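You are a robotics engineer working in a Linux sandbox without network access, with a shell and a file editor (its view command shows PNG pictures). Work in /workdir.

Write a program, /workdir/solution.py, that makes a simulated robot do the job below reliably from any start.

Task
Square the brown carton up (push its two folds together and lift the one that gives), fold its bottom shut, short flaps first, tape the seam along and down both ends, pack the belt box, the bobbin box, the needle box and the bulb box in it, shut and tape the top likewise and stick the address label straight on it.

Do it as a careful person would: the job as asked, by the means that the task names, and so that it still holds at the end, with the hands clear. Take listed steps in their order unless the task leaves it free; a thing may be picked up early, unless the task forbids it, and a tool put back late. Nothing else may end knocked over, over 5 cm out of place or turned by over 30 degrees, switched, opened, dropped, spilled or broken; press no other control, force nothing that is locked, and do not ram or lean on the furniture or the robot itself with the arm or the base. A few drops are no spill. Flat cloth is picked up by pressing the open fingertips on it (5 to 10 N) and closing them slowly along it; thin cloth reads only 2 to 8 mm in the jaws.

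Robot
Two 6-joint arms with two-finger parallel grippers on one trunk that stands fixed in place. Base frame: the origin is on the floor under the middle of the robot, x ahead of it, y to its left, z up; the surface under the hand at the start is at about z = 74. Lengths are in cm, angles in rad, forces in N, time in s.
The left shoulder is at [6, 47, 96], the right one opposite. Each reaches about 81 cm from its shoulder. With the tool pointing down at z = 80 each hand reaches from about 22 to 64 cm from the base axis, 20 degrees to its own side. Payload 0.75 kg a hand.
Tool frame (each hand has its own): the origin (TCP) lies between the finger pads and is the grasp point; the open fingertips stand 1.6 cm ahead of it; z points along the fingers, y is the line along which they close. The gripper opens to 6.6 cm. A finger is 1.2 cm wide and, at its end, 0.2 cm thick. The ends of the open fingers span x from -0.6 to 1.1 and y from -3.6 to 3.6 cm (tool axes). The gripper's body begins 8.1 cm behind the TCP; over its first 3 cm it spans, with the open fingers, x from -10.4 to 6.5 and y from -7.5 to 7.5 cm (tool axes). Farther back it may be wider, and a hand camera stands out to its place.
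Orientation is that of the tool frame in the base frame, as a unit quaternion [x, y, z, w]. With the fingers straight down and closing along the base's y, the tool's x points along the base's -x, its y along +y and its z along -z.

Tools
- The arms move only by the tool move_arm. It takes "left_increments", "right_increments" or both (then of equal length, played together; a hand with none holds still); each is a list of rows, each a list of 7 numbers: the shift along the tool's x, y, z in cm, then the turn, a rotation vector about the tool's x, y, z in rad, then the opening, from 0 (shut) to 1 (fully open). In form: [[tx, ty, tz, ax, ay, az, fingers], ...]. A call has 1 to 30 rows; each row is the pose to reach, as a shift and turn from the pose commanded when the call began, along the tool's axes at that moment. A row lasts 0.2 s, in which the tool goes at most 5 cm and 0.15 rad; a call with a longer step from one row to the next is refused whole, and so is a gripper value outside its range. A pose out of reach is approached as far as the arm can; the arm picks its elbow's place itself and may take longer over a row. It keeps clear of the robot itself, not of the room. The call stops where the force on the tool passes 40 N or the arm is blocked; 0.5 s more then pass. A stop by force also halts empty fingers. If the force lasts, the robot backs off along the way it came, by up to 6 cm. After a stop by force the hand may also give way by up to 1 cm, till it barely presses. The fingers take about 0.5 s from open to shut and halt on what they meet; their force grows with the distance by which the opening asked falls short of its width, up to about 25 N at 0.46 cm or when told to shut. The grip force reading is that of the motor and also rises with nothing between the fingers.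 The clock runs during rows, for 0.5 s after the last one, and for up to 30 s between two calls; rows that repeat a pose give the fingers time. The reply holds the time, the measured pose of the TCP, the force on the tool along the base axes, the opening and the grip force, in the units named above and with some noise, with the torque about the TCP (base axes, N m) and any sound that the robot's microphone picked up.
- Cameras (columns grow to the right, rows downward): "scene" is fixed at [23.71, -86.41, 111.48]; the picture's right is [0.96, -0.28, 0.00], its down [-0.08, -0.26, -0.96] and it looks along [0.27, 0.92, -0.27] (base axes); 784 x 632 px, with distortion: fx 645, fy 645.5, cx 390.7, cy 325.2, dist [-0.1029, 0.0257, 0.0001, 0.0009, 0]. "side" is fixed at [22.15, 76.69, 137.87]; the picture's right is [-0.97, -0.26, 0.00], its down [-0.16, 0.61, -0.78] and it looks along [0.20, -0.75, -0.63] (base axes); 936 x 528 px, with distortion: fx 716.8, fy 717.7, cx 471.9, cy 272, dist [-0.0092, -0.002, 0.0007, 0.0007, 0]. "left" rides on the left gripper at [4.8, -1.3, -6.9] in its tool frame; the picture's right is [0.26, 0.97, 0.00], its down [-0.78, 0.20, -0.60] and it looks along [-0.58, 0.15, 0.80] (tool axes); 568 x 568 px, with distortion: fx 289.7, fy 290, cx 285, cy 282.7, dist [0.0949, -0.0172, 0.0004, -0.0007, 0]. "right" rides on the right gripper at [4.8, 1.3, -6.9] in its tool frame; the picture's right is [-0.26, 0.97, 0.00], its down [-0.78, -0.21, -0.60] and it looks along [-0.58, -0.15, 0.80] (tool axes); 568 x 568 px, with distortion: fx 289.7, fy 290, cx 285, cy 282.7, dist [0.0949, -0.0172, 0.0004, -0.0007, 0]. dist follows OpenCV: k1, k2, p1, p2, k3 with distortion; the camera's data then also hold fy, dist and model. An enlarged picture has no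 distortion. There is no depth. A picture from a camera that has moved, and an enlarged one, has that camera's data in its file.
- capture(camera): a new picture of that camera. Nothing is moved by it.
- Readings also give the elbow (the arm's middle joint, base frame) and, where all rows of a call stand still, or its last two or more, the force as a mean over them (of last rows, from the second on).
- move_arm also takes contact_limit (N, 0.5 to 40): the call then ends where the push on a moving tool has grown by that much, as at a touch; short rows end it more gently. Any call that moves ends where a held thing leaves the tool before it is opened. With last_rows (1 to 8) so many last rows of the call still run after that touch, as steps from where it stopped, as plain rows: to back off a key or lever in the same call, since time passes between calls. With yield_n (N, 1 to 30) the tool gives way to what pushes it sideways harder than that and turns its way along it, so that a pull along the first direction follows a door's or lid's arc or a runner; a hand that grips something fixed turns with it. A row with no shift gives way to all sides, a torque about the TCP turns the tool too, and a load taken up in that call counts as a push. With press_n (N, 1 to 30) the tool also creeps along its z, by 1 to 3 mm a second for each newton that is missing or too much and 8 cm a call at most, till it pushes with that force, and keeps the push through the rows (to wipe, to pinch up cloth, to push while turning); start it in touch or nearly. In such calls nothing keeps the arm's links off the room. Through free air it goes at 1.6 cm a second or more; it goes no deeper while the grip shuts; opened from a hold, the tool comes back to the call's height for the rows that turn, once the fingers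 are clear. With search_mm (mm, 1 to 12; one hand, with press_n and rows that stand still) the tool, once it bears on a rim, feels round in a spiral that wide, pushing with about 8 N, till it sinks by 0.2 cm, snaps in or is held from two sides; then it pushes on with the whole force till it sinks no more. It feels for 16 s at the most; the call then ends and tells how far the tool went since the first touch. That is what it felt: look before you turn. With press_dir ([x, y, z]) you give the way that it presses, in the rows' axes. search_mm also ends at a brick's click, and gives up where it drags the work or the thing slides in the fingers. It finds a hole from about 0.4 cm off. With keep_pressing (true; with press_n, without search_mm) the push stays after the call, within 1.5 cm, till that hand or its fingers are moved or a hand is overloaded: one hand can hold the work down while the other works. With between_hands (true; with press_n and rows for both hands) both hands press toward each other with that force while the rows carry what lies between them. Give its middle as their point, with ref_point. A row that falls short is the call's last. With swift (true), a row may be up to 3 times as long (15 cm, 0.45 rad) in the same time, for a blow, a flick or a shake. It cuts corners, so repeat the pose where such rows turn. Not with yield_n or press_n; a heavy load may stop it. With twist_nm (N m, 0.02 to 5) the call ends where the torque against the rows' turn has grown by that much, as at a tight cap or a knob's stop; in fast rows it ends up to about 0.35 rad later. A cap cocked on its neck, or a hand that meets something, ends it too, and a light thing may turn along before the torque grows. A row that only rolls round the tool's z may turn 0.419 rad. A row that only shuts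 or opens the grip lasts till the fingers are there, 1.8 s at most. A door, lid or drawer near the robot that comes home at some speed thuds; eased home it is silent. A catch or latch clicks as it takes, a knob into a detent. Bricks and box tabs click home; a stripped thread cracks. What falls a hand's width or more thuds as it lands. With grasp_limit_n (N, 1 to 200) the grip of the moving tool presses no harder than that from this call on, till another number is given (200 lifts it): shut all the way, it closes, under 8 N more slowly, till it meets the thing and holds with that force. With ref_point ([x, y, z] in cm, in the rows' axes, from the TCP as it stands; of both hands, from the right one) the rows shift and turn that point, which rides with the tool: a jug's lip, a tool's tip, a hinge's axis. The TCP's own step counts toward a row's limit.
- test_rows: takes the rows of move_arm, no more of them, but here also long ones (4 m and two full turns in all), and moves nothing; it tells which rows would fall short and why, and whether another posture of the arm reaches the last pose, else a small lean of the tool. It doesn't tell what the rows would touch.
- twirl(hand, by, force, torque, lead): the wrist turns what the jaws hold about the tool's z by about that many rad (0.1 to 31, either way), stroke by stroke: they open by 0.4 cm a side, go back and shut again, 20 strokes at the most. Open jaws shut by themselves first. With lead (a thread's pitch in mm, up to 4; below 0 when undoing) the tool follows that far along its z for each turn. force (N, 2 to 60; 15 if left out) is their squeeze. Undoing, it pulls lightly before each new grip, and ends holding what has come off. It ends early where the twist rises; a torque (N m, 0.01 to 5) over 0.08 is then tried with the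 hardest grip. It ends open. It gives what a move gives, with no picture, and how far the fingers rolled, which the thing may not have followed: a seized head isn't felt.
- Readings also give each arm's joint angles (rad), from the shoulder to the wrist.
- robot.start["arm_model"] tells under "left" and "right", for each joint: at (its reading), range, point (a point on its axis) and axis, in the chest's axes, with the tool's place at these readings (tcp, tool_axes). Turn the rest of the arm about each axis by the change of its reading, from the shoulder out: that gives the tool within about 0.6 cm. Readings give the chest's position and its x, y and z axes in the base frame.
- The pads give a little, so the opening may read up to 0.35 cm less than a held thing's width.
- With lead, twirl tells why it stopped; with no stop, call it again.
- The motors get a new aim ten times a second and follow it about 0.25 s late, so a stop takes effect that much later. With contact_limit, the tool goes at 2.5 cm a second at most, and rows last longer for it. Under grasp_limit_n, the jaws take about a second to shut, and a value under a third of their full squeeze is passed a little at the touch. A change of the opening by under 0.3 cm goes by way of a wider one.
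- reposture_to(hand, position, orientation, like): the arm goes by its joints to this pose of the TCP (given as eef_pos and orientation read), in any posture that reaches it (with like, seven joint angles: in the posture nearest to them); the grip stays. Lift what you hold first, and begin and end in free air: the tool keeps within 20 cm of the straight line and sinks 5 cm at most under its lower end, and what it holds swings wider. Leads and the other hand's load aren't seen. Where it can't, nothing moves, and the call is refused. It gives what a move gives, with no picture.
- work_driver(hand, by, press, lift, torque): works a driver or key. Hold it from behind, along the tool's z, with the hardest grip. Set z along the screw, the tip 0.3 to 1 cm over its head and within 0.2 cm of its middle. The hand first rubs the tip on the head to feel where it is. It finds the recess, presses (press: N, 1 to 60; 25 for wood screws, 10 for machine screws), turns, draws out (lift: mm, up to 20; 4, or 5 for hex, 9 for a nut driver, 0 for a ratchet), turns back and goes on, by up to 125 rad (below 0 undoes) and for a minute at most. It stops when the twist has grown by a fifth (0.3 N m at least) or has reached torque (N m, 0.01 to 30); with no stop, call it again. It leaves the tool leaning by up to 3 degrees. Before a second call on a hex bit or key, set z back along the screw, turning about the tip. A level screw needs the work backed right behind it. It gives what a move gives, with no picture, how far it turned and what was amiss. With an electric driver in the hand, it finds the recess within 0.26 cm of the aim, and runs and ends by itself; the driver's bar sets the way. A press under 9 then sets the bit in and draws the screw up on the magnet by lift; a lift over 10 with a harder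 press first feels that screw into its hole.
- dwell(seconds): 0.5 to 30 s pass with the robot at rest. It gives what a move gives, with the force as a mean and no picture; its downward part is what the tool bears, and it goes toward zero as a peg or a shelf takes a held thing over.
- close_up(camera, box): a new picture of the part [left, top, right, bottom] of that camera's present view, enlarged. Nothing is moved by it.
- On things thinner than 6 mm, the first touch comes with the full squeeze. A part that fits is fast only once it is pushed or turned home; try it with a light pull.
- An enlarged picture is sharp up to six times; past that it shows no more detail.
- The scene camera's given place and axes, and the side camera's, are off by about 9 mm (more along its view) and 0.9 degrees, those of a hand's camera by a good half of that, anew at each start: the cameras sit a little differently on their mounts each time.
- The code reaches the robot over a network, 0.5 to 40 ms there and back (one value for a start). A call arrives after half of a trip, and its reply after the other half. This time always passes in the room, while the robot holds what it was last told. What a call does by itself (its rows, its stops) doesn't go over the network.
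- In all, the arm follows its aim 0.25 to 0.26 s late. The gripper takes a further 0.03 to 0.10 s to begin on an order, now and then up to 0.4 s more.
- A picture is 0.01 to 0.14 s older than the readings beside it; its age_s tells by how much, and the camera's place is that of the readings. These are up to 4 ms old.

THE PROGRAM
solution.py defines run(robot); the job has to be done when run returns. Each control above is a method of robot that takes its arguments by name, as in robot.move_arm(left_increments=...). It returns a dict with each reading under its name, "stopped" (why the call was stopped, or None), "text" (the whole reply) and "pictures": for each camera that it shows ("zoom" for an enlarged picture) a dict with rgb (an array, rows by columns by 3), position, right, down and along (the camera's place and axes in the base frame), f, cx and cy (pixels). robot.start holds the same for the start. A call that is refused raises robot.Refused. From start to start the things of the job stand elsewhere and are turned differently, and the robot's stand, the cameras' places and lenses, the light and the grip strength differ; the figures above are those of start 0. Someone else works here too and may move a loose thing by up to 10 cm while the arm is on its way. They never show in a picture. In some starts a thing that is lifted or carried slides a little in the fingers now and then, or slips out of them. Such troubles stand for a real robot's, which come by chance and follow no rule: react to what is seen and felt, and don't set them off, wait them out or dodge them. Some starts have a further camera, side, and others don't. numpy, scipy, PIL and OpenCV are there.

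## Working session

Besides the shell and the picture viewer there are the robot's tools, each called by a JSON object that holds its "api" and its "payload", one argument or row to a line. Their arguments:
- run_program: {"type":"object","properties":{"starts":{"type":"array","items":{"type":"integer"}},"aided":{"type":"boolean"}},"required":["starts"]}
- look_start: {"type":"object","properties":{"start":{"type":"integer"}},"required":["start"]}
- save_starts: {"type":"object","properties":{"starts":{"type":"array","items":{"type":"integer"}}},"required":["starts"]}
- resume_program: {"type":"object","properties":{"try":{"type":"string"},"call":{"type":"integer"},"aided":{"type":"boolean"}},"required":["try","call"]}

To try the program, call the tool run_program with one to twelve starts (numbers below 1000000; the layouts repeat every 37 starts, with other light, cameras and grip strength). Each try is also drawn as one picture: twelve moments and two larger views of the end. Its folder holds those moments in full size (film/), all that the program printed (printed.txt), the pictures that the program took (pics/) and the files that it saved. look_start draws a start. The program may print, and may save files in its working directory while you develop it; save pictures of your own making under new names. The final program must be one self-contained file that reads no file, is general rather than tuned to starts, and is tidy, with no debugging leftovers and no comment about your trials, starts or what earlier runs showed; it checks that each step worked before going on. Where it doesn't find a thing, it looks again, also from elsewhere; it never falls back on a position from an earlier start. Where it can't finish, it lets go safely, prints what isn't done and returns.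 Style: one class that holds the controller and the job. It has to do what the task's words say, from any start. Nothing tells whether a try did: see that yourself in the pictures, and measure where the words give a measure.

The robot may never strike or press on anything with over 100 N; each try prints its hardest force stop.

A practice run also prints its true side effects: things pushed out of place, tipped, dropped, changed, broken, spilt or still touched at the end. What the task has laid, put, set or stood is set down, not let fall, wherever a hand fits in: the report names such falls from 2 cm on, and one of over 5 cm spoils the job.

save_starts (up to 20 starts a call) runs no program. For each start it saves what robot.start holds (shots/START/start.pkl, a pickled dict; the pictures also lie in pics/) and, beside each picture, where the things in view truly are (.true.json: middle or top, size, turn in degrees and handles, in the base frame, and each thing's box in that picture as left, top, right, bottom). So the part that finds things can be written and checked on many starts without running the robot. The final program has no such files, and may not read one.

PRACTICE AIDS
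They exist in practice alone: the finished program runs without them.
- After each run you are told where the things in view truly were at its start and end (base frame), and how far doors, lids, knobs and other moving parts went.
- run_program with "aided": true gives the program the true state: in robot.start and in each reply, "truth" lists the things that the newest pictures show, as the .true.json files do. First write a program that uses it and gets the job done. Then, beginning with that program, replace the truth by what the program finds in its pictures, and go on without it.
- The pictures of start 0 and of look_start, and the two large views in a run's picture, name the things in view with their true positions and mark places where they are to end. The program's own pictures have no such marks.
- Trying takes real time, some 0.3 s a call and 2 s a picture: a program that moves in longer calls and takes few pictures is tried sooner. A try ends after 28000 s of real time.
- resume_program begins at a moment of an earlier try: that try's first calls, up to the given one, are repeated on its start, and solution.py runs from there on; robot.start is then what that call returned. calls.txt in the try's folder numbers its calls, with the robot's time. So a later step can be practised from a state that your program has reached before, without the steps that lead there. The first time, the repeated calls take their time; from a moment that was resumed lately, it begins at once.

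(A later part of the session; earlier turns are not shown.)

{"api": "run_program", "payload": {
  "starts": [20,21,22,23,24,25],
  "aided": true
}}

```text
start 20: the program ran to its end; ended at 670 s after 457 calls; force stops 0; side effects: pk gun is still touched; picture: runs/099_start20/film.png
truly, at the start (base frame, cm): brown carton middle [44.4, -8.4, 74.2], turned -105.0 degrees; belt box middle [53.8, 17.8, 75.9], turned -86.0 degrees; brown carton inside top [40.1, -7.3, 81.8], turned -105.0 degrees; bobbin box middle [45.3, 17.0, 75.8], turned -91.0 degrees; needle box middle [35.2, 21.3, 75.6], turned 0.0 degrees; bulb box middle [35.5, 12.8, 76.1], turned 5.0 degrees; address label middle [67.5, -35.7, 81.5], turned -91.0 degrees; brown carton back bottom flap middle [32.0, -20.6, 75.1], turned to 0.0 degrees (shut 90.0, open 0.0); brown carton right bottom flap middle [31.5, -24.1, 74.4], turned to -0.0 degrees (shut 90.0, open 0.0); brown carton front bottom flap middle [35.8, -6.2, 74.2], turned to 0.0 degrees (shut 90.0, open 0.0); brown carton left bottom flap middle [37.1, -2.9, 74.8], turned to 0.0 degrees (shut 90.0, open 0.0); brown carton back wall middle [40.6, -22.9, 75.1], turned to 178.0 degrees (shut 90.0, open 0.0); order tray middle [43.8, 17.4, 74.6], turned -88.0 degrees; brown carton right wall middle [39.7, -26.3, 74.4], turned to 2.0 degrees (shut 90.0, open 0.0); brown carton left wall middle [45.3, -5.0, 74.8], turned to 2.0 degrees (shut 90.0, open 0.0); brown carton back top flap middle [49.2, -25.2, 75.1], turned to 0.0 degrees (shut 90.0, open 0.0)
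truly, at the end (base frame, cm): brown carton middle [43.8, -22.5, 86.6], turned -18.0 degrees; belt box middle [53.8, 17.8, 75.9], turned -86.0 degrees; brown carton inside top [46.2, -15.2, 91.1], turned -18.0 degrees; bobbin box middle [45.3, 17.0, 75.8], turned -91.0 degrees; needle box middle [35.2, 21.3, 75.6], turned 0.0 degrees; bulb box middle [35.5, 12.8, 76.1], turned 5.0 degrees; address label middle [67.5, -35.7, 81.5], turned -91.0 degrees; brown carton front bottom flap middle [45.0, -18.9, 91.7], turned to 90.5 degrees (shut 90.0, open 0.0); brown carton left bottom flap middle [39.2, -13.0, 91.1], turned to 93.9 degrees (shut 90.0, open 0.0); brown carton left wall middle [35.6, -11.8, 86.6], turned to 89.5 degrees (shut 90.0, open 0.0); brown carton right bottom flap middle [53.3, -17.4, 91.0], turned to 94.3 degrees (shut 90.0, open 0.0); brown carton back bottom flap middle [47.5, -11.5, 91.7], turned to 90.5 degrees (shut 90.0, open 0.0); brown carton front top flap middle [43.8, -22.5, 77.8], turned to 0.4 degrees (shut 90.0, open 0.0); brown carton right wall middle [56.9, -18.6, 86.6], turned to 89.5 degrees (shut 90.0, open 0.0); brown carton left top flap middle [35.6, -11.8, 78.2], turned to -0.1 degrees (shut 90.0, open 0.0); brown carton back wall middle [48.6, -7.9, 86.6], turned to 90.5 degrees (shut 90.0, open 0.0)
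truly, parts that move: brown carton back bottom flap turns from 90 (shut) to 0 (open) degrees: 0 at the start, -1.5 to 90.8 on the way, 90.5 at the end; brown carton right bottom flap turns from 90 (shut) to 0 (open) degrees: -0 at the start, -1.8 to 155.4 on the way, 94.3 at the end; brown carton front bottom flap turns from 90 (shut) to 0 (open) degrees: 0 at the start, -1.5 to 90.7 on the way, 90.5 at the end; brown carton left bottom flap turns from 90 (shut) to 0 (open) degrees: 0 at the start, -2.1 to 155.1 on the way, 93.9 at the end; brown carton back wall turns from 90 (shut) to 0 (open) degrees: 178 at the start, 45 to 178 on the way, 90.5 at the end; brown carton right wall turns from 90 (shut) to 0 (open) degrees: 2 at the start, 2 to 135 on the way, 89.5 at the end; brown carton left wall turns from 90 (shut) to 0 (open) degrees: 2 at the start, 2 to 135 on the way, 89.5 at the end; brown carton back top flap turns from 90 (shut) to 0 (open) degrees: 0 at the start, -0.2 to 2 on the way, 1.4 at the end
   no rips at -1 (12.549999999999999, -0.4, 57, -6.5)
   no rips at -1.8 (12.549999999999999, -0.4, 57, -6.5)
   no rips at 0.9 (12.549999999999999, -0.4, 57, -6.5)
   bare left 0.0 [-1.3  1.3]
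Could not check the bottom's tape: a stretch of the seam is bare.
   at 356 ['check_tape:755']
   no rips at -1 (12.549999999999999, -0.4, 57, -6.5)
Could not put the tape gun back: a pose is out of the right hand's reach.
   at 444 ['return_gun:730', 'travel:435']
Could not put the tape gun back: a pose is out of the right hand's reach.
   at 450 ['return_gun:730', 'travel:435']
Could not put the tape gun back: a pose is out of the right hand's reach.
   at 456 ['return_gun:730', 'travel:435']
real 1072s

start 21: the program ran to its end; ended at 1025 s after 691 calls; force stops 0; side effects: none; picture: runs/099_start21/film.png
truly, at the start (base frame, cm): brown carton middle [48.6, 8.5, 74.2], turned -89.0 degrees; belt box middle [59.3, 37.0, 75.9], turned -88.0 degrees; brown carton inside top [44.1, 8.4, 81.8], turned -89.0 degrees; bobbin box middle [50.8, 36.5, 75.8], turned -93.0 degrees; needle box middle [40.9, 41.3, 75.6], turned -2.0 degrees; bulb box middle [40.8, 32.8, 76.1], turned 3.0 degrees; address label middle [69.4, -16.5, 81.5], turned -87.0 degrees; brown carton back bottom flap middle [40.0, -6.6, 75.1], turned to 0.0 degrees (shut 90.0, open 0.0); brown carton right bottom flap middle [40.4, -10.1, 74.4], turned to -0.0 degrees (shut 90.0, open 0.0); brown carton front bottom flap middle [39.7, 8.4, 74.2], turned to 0.0 degrees (shut 90.0, open 0.0); brown carton back wall middle [48.9, -6.5, 75.1], turned to 178.0 degrees (shut 90.0, open 0.0); brown carton left bottom flap middle [40.1, 11.9, 74.8], turned to 0.0 degrees (shut 90.0, open 0.0); brown carton right wall middle [48.9, -10.0, 74.4], turned to 2.0 degrees (shut 90.0, open 0.0); order tray middle [49.3, 37.0, 74.6], turned -90.0 degrees; brown carton left wall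 middle [48.5, 12.0, 74.8], turned to 2.0 degrees (shut 90.0, open 0.0); brown carton back top flap middle [57.7, -6.3, 75.1], turned to 0.0 degrees (shut 90.0, open 0.0)
truly, at the end (base frame, cm): brown carton middle [35.5, -17.3, 79.2], turned 149.0 degrees; belt box middle [42.7, -13.1, 76.3], turned 59.0 degrees; brown carton inside top [39.5, -10.8, 74.8], turned 149.0 degrees; bobbin box middle [36.3, -10.1, 76.0], turned -121.0 degrees; needle box middle [39.0, -11.4, 78.6], turned -121.0 degrees; address label middle [37.4, -13.6, 84.5], turned -120.0 degrees; brown carton front top flap middle [37.5, -14.1, 84.3], turned to 90.3 degrees (shut 90.0, open 0.0); brown carton left top flap middle [45.7, -14.6, 83.9], turned to 90.4 degrees (shut 90.0, open 0.0); order tray middle [49.3, 37.0, 74.6], turned -90.0 degrees; brown carton right top flap middle [33.1, -6.9, 83.6], turned to 95.0 degrees (shut 90.0, open 0.0); brown carton left wall middle [49.0, -16.5, 79.2], turned to 89.5 degrees (shut 90.0, open 0.0); brown carton back top flap middle [41.4, -7.4, 84.3], turned to 90.3 degrees (shut 90.0, open 0.0); folded blue t-shirt middle [47.9, -56.5, 77.1], turned -89.0 degrees; brown carton front bottom flap middle [37.5, -14.1, 74.2], turned to 90.0 degrees (shut 90.0, open 0.0); folded blue t-shirt middle [48.9, -56.1, 75.0], turned -91.0 degrees; brown carton left bottom flap middle [45.7, -14.6, 74.5], turned to 89.7 degrees (shut 90.0, open 0.0)
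truly, parts that move: brown carton back bottom flap turns from 90 (shut) to 0 (open) degrees: 0 at the start, -8.2 to 90.7 on the way, 90 at the end; brown carton right bottom flap turns from 90 (shut) to 0 (open) degrees: -0 at the start, -1.6 to 154.4 on the way, 89.7 at the end; brown carton front bottom flap turns from 90 (shut) to 0 (open) degrees: 0 at the start, -1.5 to 90.8 on the way, 90 at the end; brown carton back wall turns from 90 (shut) to 0 (open) degrees: 178 at the start, 45 to 178 on the way, 90.5 at the end; brown carton left bottom flap turns from 90 (shut) to 0 (open) degrees: 0 at the start, -2 to 154.7 on the way, 89.7 at the end; brown carton right wall turns from 90 (shut) to 0 (open) degrees: 2 at the start, 2 to 135 on the way, 89.5 at the end; brown carton left wall turns from 90 (shut) to 0 (open) degrees: 2 at the start, 2 to 135 on the way, 89.5 at the end; brown carton back top flap turns from 90 (shut) to 0 (open) degrees: 0 at the start, -67.5 to 90.6 on the way, 90.3 at the end
   label off by [-0.2 -0.3] 0.31
The carton is packed, taped and labelled.
real 1631s

start 22: the program ran to its end; ended at 1093 s after 710 calls; force stops 0; side effects: none; picture: runs/099_start22/film.png
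truly, at the start (base frame, cm): brown carton middle [47.5, -1.9, 74.2], turned -96.0 degrees; belt box middle [56.7, 25.8, 75.9], turned -91.0 degrees; brown carton inside top [43.1, -1.4, 81.8], turned -96.0 degrees; bobbin box middle [48.1, 25.7, 75.8], turned -96.0 degrees; needle box middle [38.4, 30.8, 75.6], turned -5.0 degrees; bulb box middle [38.0, 22.3, 76.1], turned 0.0 degrees; address label middle [69.9, -26.5, 81.5], turned -79.0 degrees; brown carton back bottom flap middle [37.2, -15.9, 75.1], turned to 0.0 degrees (shut 90.0, open 0.0); brown carton front bottom flap middle [38.7, -1.0, 74.2], turned to 0.0 degrees (shut 90.0, open 0.0); brown carton left bottom flap middle [39.4, 2.5, 74.8], turned to 0.0 degrees (shut 90.0, open 0.0); brown carton right bottom flap middle [37.2, -19.5, 74.4], turned to -0.0 degrees (shut 90.0, open 0.0); order tray middle [46.7, 26.2, 74.6], turned -93.0 degrees; brown carton back wall middle [46.0, -16.8, 75.1], turned to 178.0 degrees (shut 90.0, open 0.0); brown carton left wall middle [47.9, 1.6, 74.8], turned to 2.0 degrees (shut 90.0, open 0.0); brown carton back top flap middle [54.9, -17.7, 75.1], turned to 0.0 degrees (shut 90.0, open 0.0); brown carton front top flap middle [56.4, -2.8, 74.2], turned to 0.0 degrees (shut 90.0, open 0.0)
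truly, at the end (base frame, cm): brown carton middle [34.3, -16.5, 79.2], turned 147.0 degrees; belt box middle [39.3, -12.9, 76.1], turned 57.0 degrees; brown carton inside top [38.5, -10.0, 74.8], turned 147.0 degrees; bobbin box middle [34.0, -8.9, 76.1], turned -123.0 degrees; needle box middle [36.8, -10.4, 78.7], turned 58.0 degrees; bulb box middle [37.0, -10.0, 81.6], turned -123.0 degrees; address label middle [36.4, -12.5, 84.5], turned -123.0 degrees; brown carton front top flap middle [36.4, -13.3, 84.3], turned to 90.5 degrees (shut 90.0, open 0.0); brown carton left top flap middle [44.6, -14.0, 83.6], turned to 95.0 degrees (shut 90.0, open 0.0); red tape gun middle [49.1, -43.9, 76.9], turned 9.0 degrees; order tray middle [46.7, 26.2, 74.6], turned -93.0 degrees; brown carton left wall middle [47.8, -16.1, 79.2], turned to 89.1 degrees (shut 90.0, open 0.0); brown carton right top flap middle [32.3, -5.9, 83.6], turned to 94.0 degrees (shut 90.0, open 0.0); brown carton back top flap middle [40.5, -6.7, 84.3], turned to 90.5 degrees (shut 90.0, open 0.0); brown carton front bottom flap middle [36.4, -13.3, 74.2], turned to 90.0 degrees (shut 90.0, open 0.0); brown carton left bottom flap middle [44.6, -14.0, 74.5], turned to 89.7 degrees (shut 90.0, open 0.0)
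truly, parts that move: brown carton back bottom flap turns from 90 (shut) to 0 (open) degrees: 0 at the start, -7.3 to 90.8 on the way, 90 at the end; brown carton front bottom flap turns from 90 (shut) to 0 (open) degrees: 0 at the start, -1.5 to 90.8 on the way, 90 at the end; brown carton left bottom flap turns from 90 (shut) to 0 (open) degrees: 0 at the start, -2.3 to 155.8 on the way, 89.7 at the end; brown carton right bottom flap turns from 90 (shut) to 0 (open) degrees: -0 at the start, -2.1 to 155.3 on the way, 89.7 at the end; brown carton back wall turns from 90 (shut) to 0 (open) degrees: 178 at the start, 45 to 178 on the way, 90.9 at the end; brown carton left wall turns from 90 (shut) to 0 (open) degrees: 2 at the start, 2 to 135 on the way, 89.1 at the end; brown carton back top flap turns from 90 (shut) to 0 (open) degrees: 0 at the start, -67.5 to 90.7 on the way, 90.5 at the end; brown carton front top flap turns from 90 (shut) to 0 (open) degrees: 0 at the start, -70.7 to 90.6 on the way, 90.5 at the end
   label off by [-0.4  0.1] 0.02
The carton is packed, taped and labelled.
real 1654s

start 23: the program ran to its end; ended at 1011 s after 728 calls; force stops 0; side effects: none; picture: runs/099_start23/film.png
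truly, at the start (base frame, cm): brown carton middle [45.7, 6.5, 74.2], turned -80.0 degrees; belt box middle [50.9, 33.5, 75.9], turned -89.0 degrees; brown carton inside top [41.3, 5.7, 81.8], turned -80.0 degrees; bobbin box middle [42.4, 33.2, 75.8], turned -94.0 degrees; needle box middle [32.5, 38.1, 75.6], turned -3.0 degrees; bulb box middle [32.4, 29.6, 76.1], turned 2.0 degrees; address label middle [67.5, -20.4, 81.5], turned -98.0 degrees; brown carton front bottom flap middle [37.0, 4.9, 74.2], turned to 0.0 degrees (shut 90.0, open 0.0); brown carton left bottom flap middle [36.7, 8.5, 74.8], turned to 0.0 degrees (shut 90.0, open 0.0); brown carton back bottom flap middle [39.7, -9.8, 75.1], turned to 0.0 degrees (shut 90.0, open 0.0); brown carton right bottom flap middle [40.7, -13.2, 74.4], turned to -0.0 degrees (shut 90.0, open 0.0); brown carton left wall middle [45.1, 10.0, 74.8], turned to 2.0 degrees (shut 90.0, open 0.0); brown carton back wall middle [48.4, -8.2, 75.1], turned to 178.0 degrees (shut 90.0, open 0.0); order tray middle [40.9, 33.7, 74.6], turned -91.0 degrees; brown carton right wall middle [49.1, -11.7, 74.4], turned to 2.0 degrees (shut 90.0, open 0.0); brown carton left top flap middle [53.4, 11.5, 74.8], turned to 0.0 degrees (shut 90.0, open 0.0)
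truly, at the end (base frame, cm): brown carton middle [26.9, -11.3, 86.6], turned -32.0 degrees; belt box middle [50.9, 33.5, 75.9], turned -89.0 degrees; brown carton inside top [31.0, -4.8, 91.1], turned -32.0 degrees; bobbin box middle [42.4, 33.2, 75.8], turned -94.0 degrees; needle box middle [32.5, 38.1, 75.6], turned -3.0 degrees; bulb box middle [32.4, 29.6, 76.1], turned 2.0 degrees; address label middle [67.5, -20.4, 81.5], turned -98.0 degrees; brown carton right bottom flap middle [36.9, -8.7, 91.0], turned to 94.5 degrees (shut 90.0, open 0.0); brown carton left bottom flap middle [24.6, -0.7, 91.1], turned to 93.1 degrees (shut 90.0, open 0.0); brown carton right wall middle [40.3, -10.6, 86.6], turned to 92.0 degrees (shut 90.0, open 0.0); brown carton left wall middle [21.3, 1.3, 86.6], turned to 92.0 degrees (shut 90.0, open 0.0); brown carton front bottom flap middle [29.0, -8.1, 91.7], turned to 90.2 degrees (shut 90.0, open 0.0); brown carton back bottom flap middle [32.6, -1.3, 91.7], turned to 90.4 degrees (shut 90.0, open 0.0); brown carton right top flap middle [40.2, -10.6, 78.2], turned to 0.2 degrees (shut 90.0, open 0.0); brown carton left top flap middle [21.3, 1.3, 78.2], turned to -0.0 degrees (shut 90.0, open 0.0); brown carton back wall middle [34.6, 2.0, 86.6], turned to 88.0 degrees (shut 90.0, open 0.0)
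truly, parts that move: brown carton front bottom flap turns from 90 (shut) to 0 (open) degrees: 0 at the start, -0.9 to 90.7 on the way, 90.2 at the end; brown carton left bottom flap turns from 90 (shut) to 0 (open) degrees: 0 at the start, -3.4 to 153.2 on the way, 93.1 at the end; brown carton back bottom flap turns from 90 (shut) to 0 (open) degrees: 0 at the start, -7.4 to 90.6 on the way, 90.4 at the end; brown carton right bottom flap turns from 90 (shut) to 0 (open) degrees: -0 at the start, -2.2 to 156.1 on the way, 94.5 at the end; brown carton left wall turns from 90 (shut) to 0 (open) degrees: 2 at the start, 2 to 135 on the way, 92 at the end; brown carton back wall turns from 90 (shut) to 0 (open) degrees: 178 at the start, 45 to 178 on the way, 88 at the end; brown carton right wall turns from 90 (shut) to 0 (open) degrees: 2 at the start, 2 to 135 on the way, 92 at the end; brown carton left top flap turns from 90 (shut) to 0 (open) degrees: 0 at the start, 0 to 0 on the way, -0 at the end
   no rips at 0 (-12.549999999999999, -5, -20, 2)
   no rips at 0.9 (-12.549999999999999, -5, -20, 2)
   no rips at -1 (12.549999999999999, -0.4, 57, -6.5)
   no rips at -1.8 (12.549999999999999, -0.4, 57, -6.5)
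   no rips at 0.9 (12.549999999999999, -0.4, 57, -6.5)
   bare left 0.0 [-1.3  1.3]
Could not check the bottom's tape: a stretch of the seam is bare.
   at 387 ['check_tape:755']
   no rips at -1 (12.549999999999999, -0.4, 57, -6.5)
   bare left 0.0 [1.3]
Could not check the bottom's tape: a stretch of the seam is bare.
   at 497 ['check_tape:755']
   bare left 0.0 [1.3]
Could not check the bottom's tape: a stretch of the seam is bare.
   at 597 ['check_tape:755']
   no rips at -1 (12.549999999999999, -0.4, 57, -6.5)
   no rips at -1.8 (12.549999999999999, -0.4, 57, -6.5)
   no rips at 0.9 (12.549999999999999, -0.4, 57, -6.5)
   bare left 0.0 [1.3]
Could not check the bottom's tape: a stretch of the seam is bare.
   at 727 ['check_tape:755']
real 1666s

start 24: the program ran to its end; ended at 1045 s after 699 calls; force stops 0; side effects: none; picture: runs/099_start24/film.png
truly, at the start (base frame, cm): brown carton middle [43.6, -1.1, 74.2], turned -82.0 degrees; belt box middle [53.3, 26.3, 75.9], turned -90.0 degrees; brown carton inside top [39.2, -1.7, 81.8], turned -82.0 degrees; bobbin box middle [44.8, 26.2, 75.8], turned -95.0 degrees; needle box middle [35.0, 31.2, 75.6], turned -4.0 degrees; bulb box middle [34.6, 22.7, 76.1], turned 1.0 degrees; address label middle [64.5, -26.0, 81.5], turned -81.0 degrees; order tray middle [43.3, 26.7, 74.6], turned -92.0 degrees; brown carton front bottom flap middle [34.8, -2.3, 74.2], turned to 0.0 degrees (shut 90.0, open 0.0); brown carton left bottom flap middle [34.7, 1.2, 74.8], turned to 0.0 degrees (shut 90.0, open 0.0); brown carton back bottom flap middle [36.8, -17.2, 75.1], turned to 0.0 degrees (shut 90.0, open 0.0); brown carton left wall middle [43.1, 2.4, 74.8], turned to 2.0 degrees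 (shut 90.0, open 0.0); brown carton right bottom flap middle [37.7, -20.6, 74.4], turned to -0.0 degrees (shut 90.0, open 0.0); brown carton left top flap middle [51.5, 3.5, 74.8], turned to 0.0 degrees (shut 90.0, open 0.0); brown carton back wall middle [45.6, -16.0, 75.1], turned to 178.0 degrees (shut 90.0, open 0.0); brown carton right wall middle [46.1, -19.5, 74.4], turned to 2.0 degrees (shut 90.0, open 0.0)
truly, at the end (base frame, cm): brown carton middle [32.1, -16.2, 79.2], turned 137.0 degrees; belt box middle [39.3, -13.0, 76.1], turned 47.0 degrees; brown carton inside top [37.4, -10.6, 74.8], turned 137.0 degrees; bobbin box middle [34.0, -9.3, 76.1], turned -133.0 degrees; needle box middle [37.6, -10.5, 78.6], turned -133.0 degrees; bulb box middle [37.1, -10.2, 81.5], turned -133.0 degrees; address label middle [35.0, -12.9, 84.5], turned -134.0 degrees; brown carton front top flap middle [34.8, -13.4, 84.3], turned to 90.4 degrees (shut 90.0, open 0.0); brown carton left top flap middle [42.8, -15.6, 83.6], turned to 94.3 degrees (shut 90.0, open 0.0); red tape gun middle [47.3, -41.1, 76.9], turned -6.0 degrees; order tray middle [43.3, 26.7, 74.6], turned -92.0 degrees; brown carton left wall middle [45.6, -18.3, 79.2], turned to 90.2 degrees (shut 90.0, open 0.0); brown carton back top flap middle [40.1, -7.8, 84.3], turned to 90.3 degrees (shut 90.0, open 0.0); brown carton right top flap middle [32.1, -5.6, 83.8], turned to 91.5 degrees (shut 90.0, open 0.0); brown carton left bottom flap middle [42.8, -15.6, 74.5], turned to 89.7 degrees (shut 90.0, open 0.0); brown carton front bottom flap middle [34.8, -13.4, 74.2], turned to 90.0 degrees (shut 90.0, open 0.0)
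truly, parts that move: brown carton front bottom flap turns from 90 (shut) to 0 (open) degrees: 0 at the start, -1.5 to 90.6 on the way, 90 at the end; brown carton left bottom flap turns from 90 (shut) to 0 (open) degrees: 0 at the start, -0.8 to 155.4 on the way, 89.7 at the end; brown carton back bottom flap turns from 90 (shut) to 0 (open) degrees: 0 at the start, -7.1 to 90.7 on the way, 90 at the end; brown carton left wall turns from 90 (shut) to 0 (open) degrees: 2 at the start, 2 to 135 on the way, 90.2 at the end; brown carton right bottom flap turns from 90 (shut) to 0 (open) degrees: -0 at the start, -8.2 to 150.3 on the way, 89.7 at the end; brown carton left top flap turns from 90 (shut) to 0 (open) degrees: 0 at the start, -0.9 to 155.5 on the way, 94.3 at the end; brown carton back wall turns from 90 (shut) to 0 (open) degrees: 178 at the start, 45 to 178 on the way, 89.8 at the end; brown carton right wall turns from 90 (shut) to 0 (open) degrees: 2 at the start, 2 to 135 on the way, 90.2 at the end
   label off by [-0.5  0.1] -0.23
The carton is packed, taped and labelled.
real 1657s

start 25: the program ran to its end; ended at 1111 s after 735 calls; force stops 0; side effects: none; picture: runs/099_start25/film.png
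truly, at the start (base frame, cm): brown carton middle [43.7, -5.8, 74.2], turned -82.0 degrees; belt box middle [54.8, 20.5, 75.9], turned -91.0 degrees; brown carton inside top [39.3, -6.4, 81.8], turned -82.0 degrees; bobbin box middle [46.2, 20.5, 75.8], turned -96.0 degrees; needle box middle [36.5, 25.7, 75.6], turned -5.0 degrees; bulb box middle [36.0, 17.3, 76.1], turned 0.0 degrees; address label middle [63.7, -30.2, 81.5], turned -91.0 degrees; brown carton back bottom flap middle [37.0, -21.8, 75.1], turned to 0.0 degrees (shut 90.0, open 0.0); brown carton front bottom flap middle [34.9, -7.0, 74.2], turned to 0.0 degrees (shut 90.0, open 0.0); brown carton left bottom flap middle [34.8, -3.5, 74.8], turned to 0.0 degrees (shut 90.0, open 0.0); brown carton right bottom flap middle [37.8, -25.3, 74.4], turned to -0.0 degrees (shut 90.0, open 0.0); brown carton back wall middle [45.8, -20.6, 75.1], turned to 178.0 degrees (shut 90.0, open 0.0); order tray middle [44.8, 21.1, 74.6], turned -93.0 degrees; brown carton left wall middle [43.2, -2.3, 74.8], turned to 2.0 degrees (shut 90.0, open 0.0); brown carton right wall middle [46.2, -24.1, 74.4], turned to 2.0 degrees (shut 90.0, open 0.0); brown carton back top flap middle [54.6, -19.4, 75.1], turned to 0.0 degrees (shut 90.0, open 0.0)
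truly, at the end (base frame, cm): brown carton middle [34.7, -15.4, 79.2], turned 149.0 degrees; belt box middle [40.7, -10.7, 76.1], turned 60.0 degrees; brown carton inside top [38.6, -8.8, 74.8], turned 149.0 degrees; bobbin box middle [34.8, -7.3, 76.1], turned -123.0 degrees; needle box middle [38.3, -7.9, 78.7], turned -120.0 degrees; bulb box middle [39.8, -5.8, 81.6], turned 67.0 degrees; address label middle [36.7, -11.4, 84.5], turned -119.0 degrees; brown carton front top flap middle [36.7, -12.1, 84.3], turned to 90.6 degrees (shut 90.0, open 0.0); red tape gun middle [44.0, -45.3, 76.9], turned 5.0 degrees; brown carton left top flap middle [45.0, -12.5, 83.5], turned to 95.5 degrees (shut 90.0, open 0.0); order tray middle [44.8, 21.1, 74.6], turned -93.0 degrees; brown carton left wall middle [48.3, -14.4, 79.2], turned to 89.7 degrees (shut 90.0, open 0.0); brown carton back top flap middle [40.5, -5.4, 84.3], turned to 90.5 degrees (shut 90.0, open 0.0); brown carton front bottom flap middle [36.7, -12.1, 74.2], turned to 90.0 degrees (shut 90.0, open 0.0); brown carton left bottom flap middle [45.0, -12.5, 74.5], turned to 89.7 degrees (shut 90.0, open 0.0); brown carton right wall middle [29.0, -3.0, 79.2], turned to 89.7 degrees (shut 90.0, open 0.0)
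truly, parts that move: brown carton back bottom flap turns from 90 (shut) to 0 (open) degrees: 0 at the start, -7.7 to 90.7 on the way, 90 at the end; brown carton front bottom flap turns from 90 (shut) to 0 (open) degrees: 0 at the start, -1.5 to 90.7 on the way, 90 at the end; brown carton left bottom flap turns from 90 (shut) to 0 (open) degrees: 0 at the start, -2.4 to 154.9 on the way, 89.7 at the end; brown carton right bottom flap turns from 90 (shut) to 0 (open) degrees: -0 at the start, -2.3 to 153.3 on the way, 89.9 at the end; brown carton back wall turns from 90 (shut) to 0 (open) degrees: 178 at the start, 45 to 178 on the way, 90.3 at the end; brown carton left wall turns from 90 (shut) to 0 (open) degrees: 2 at the start, 2 to 135 on the way, 89.7 at the end; brown carton right wall turns from 90 (shut) to 0 (open) degrees: 2 at the start, 2 to 135 on the way, 89.7 at the end; brown carton back top flap turns from 90 (shut) to 0 (open) degrees: 0 at the start, -87.9 to 90.7 on the way, 90.5 at the end
   label off by [-0.4  0.1] 0.74
The carton is packed, taped and labelled.
real 1741s
```

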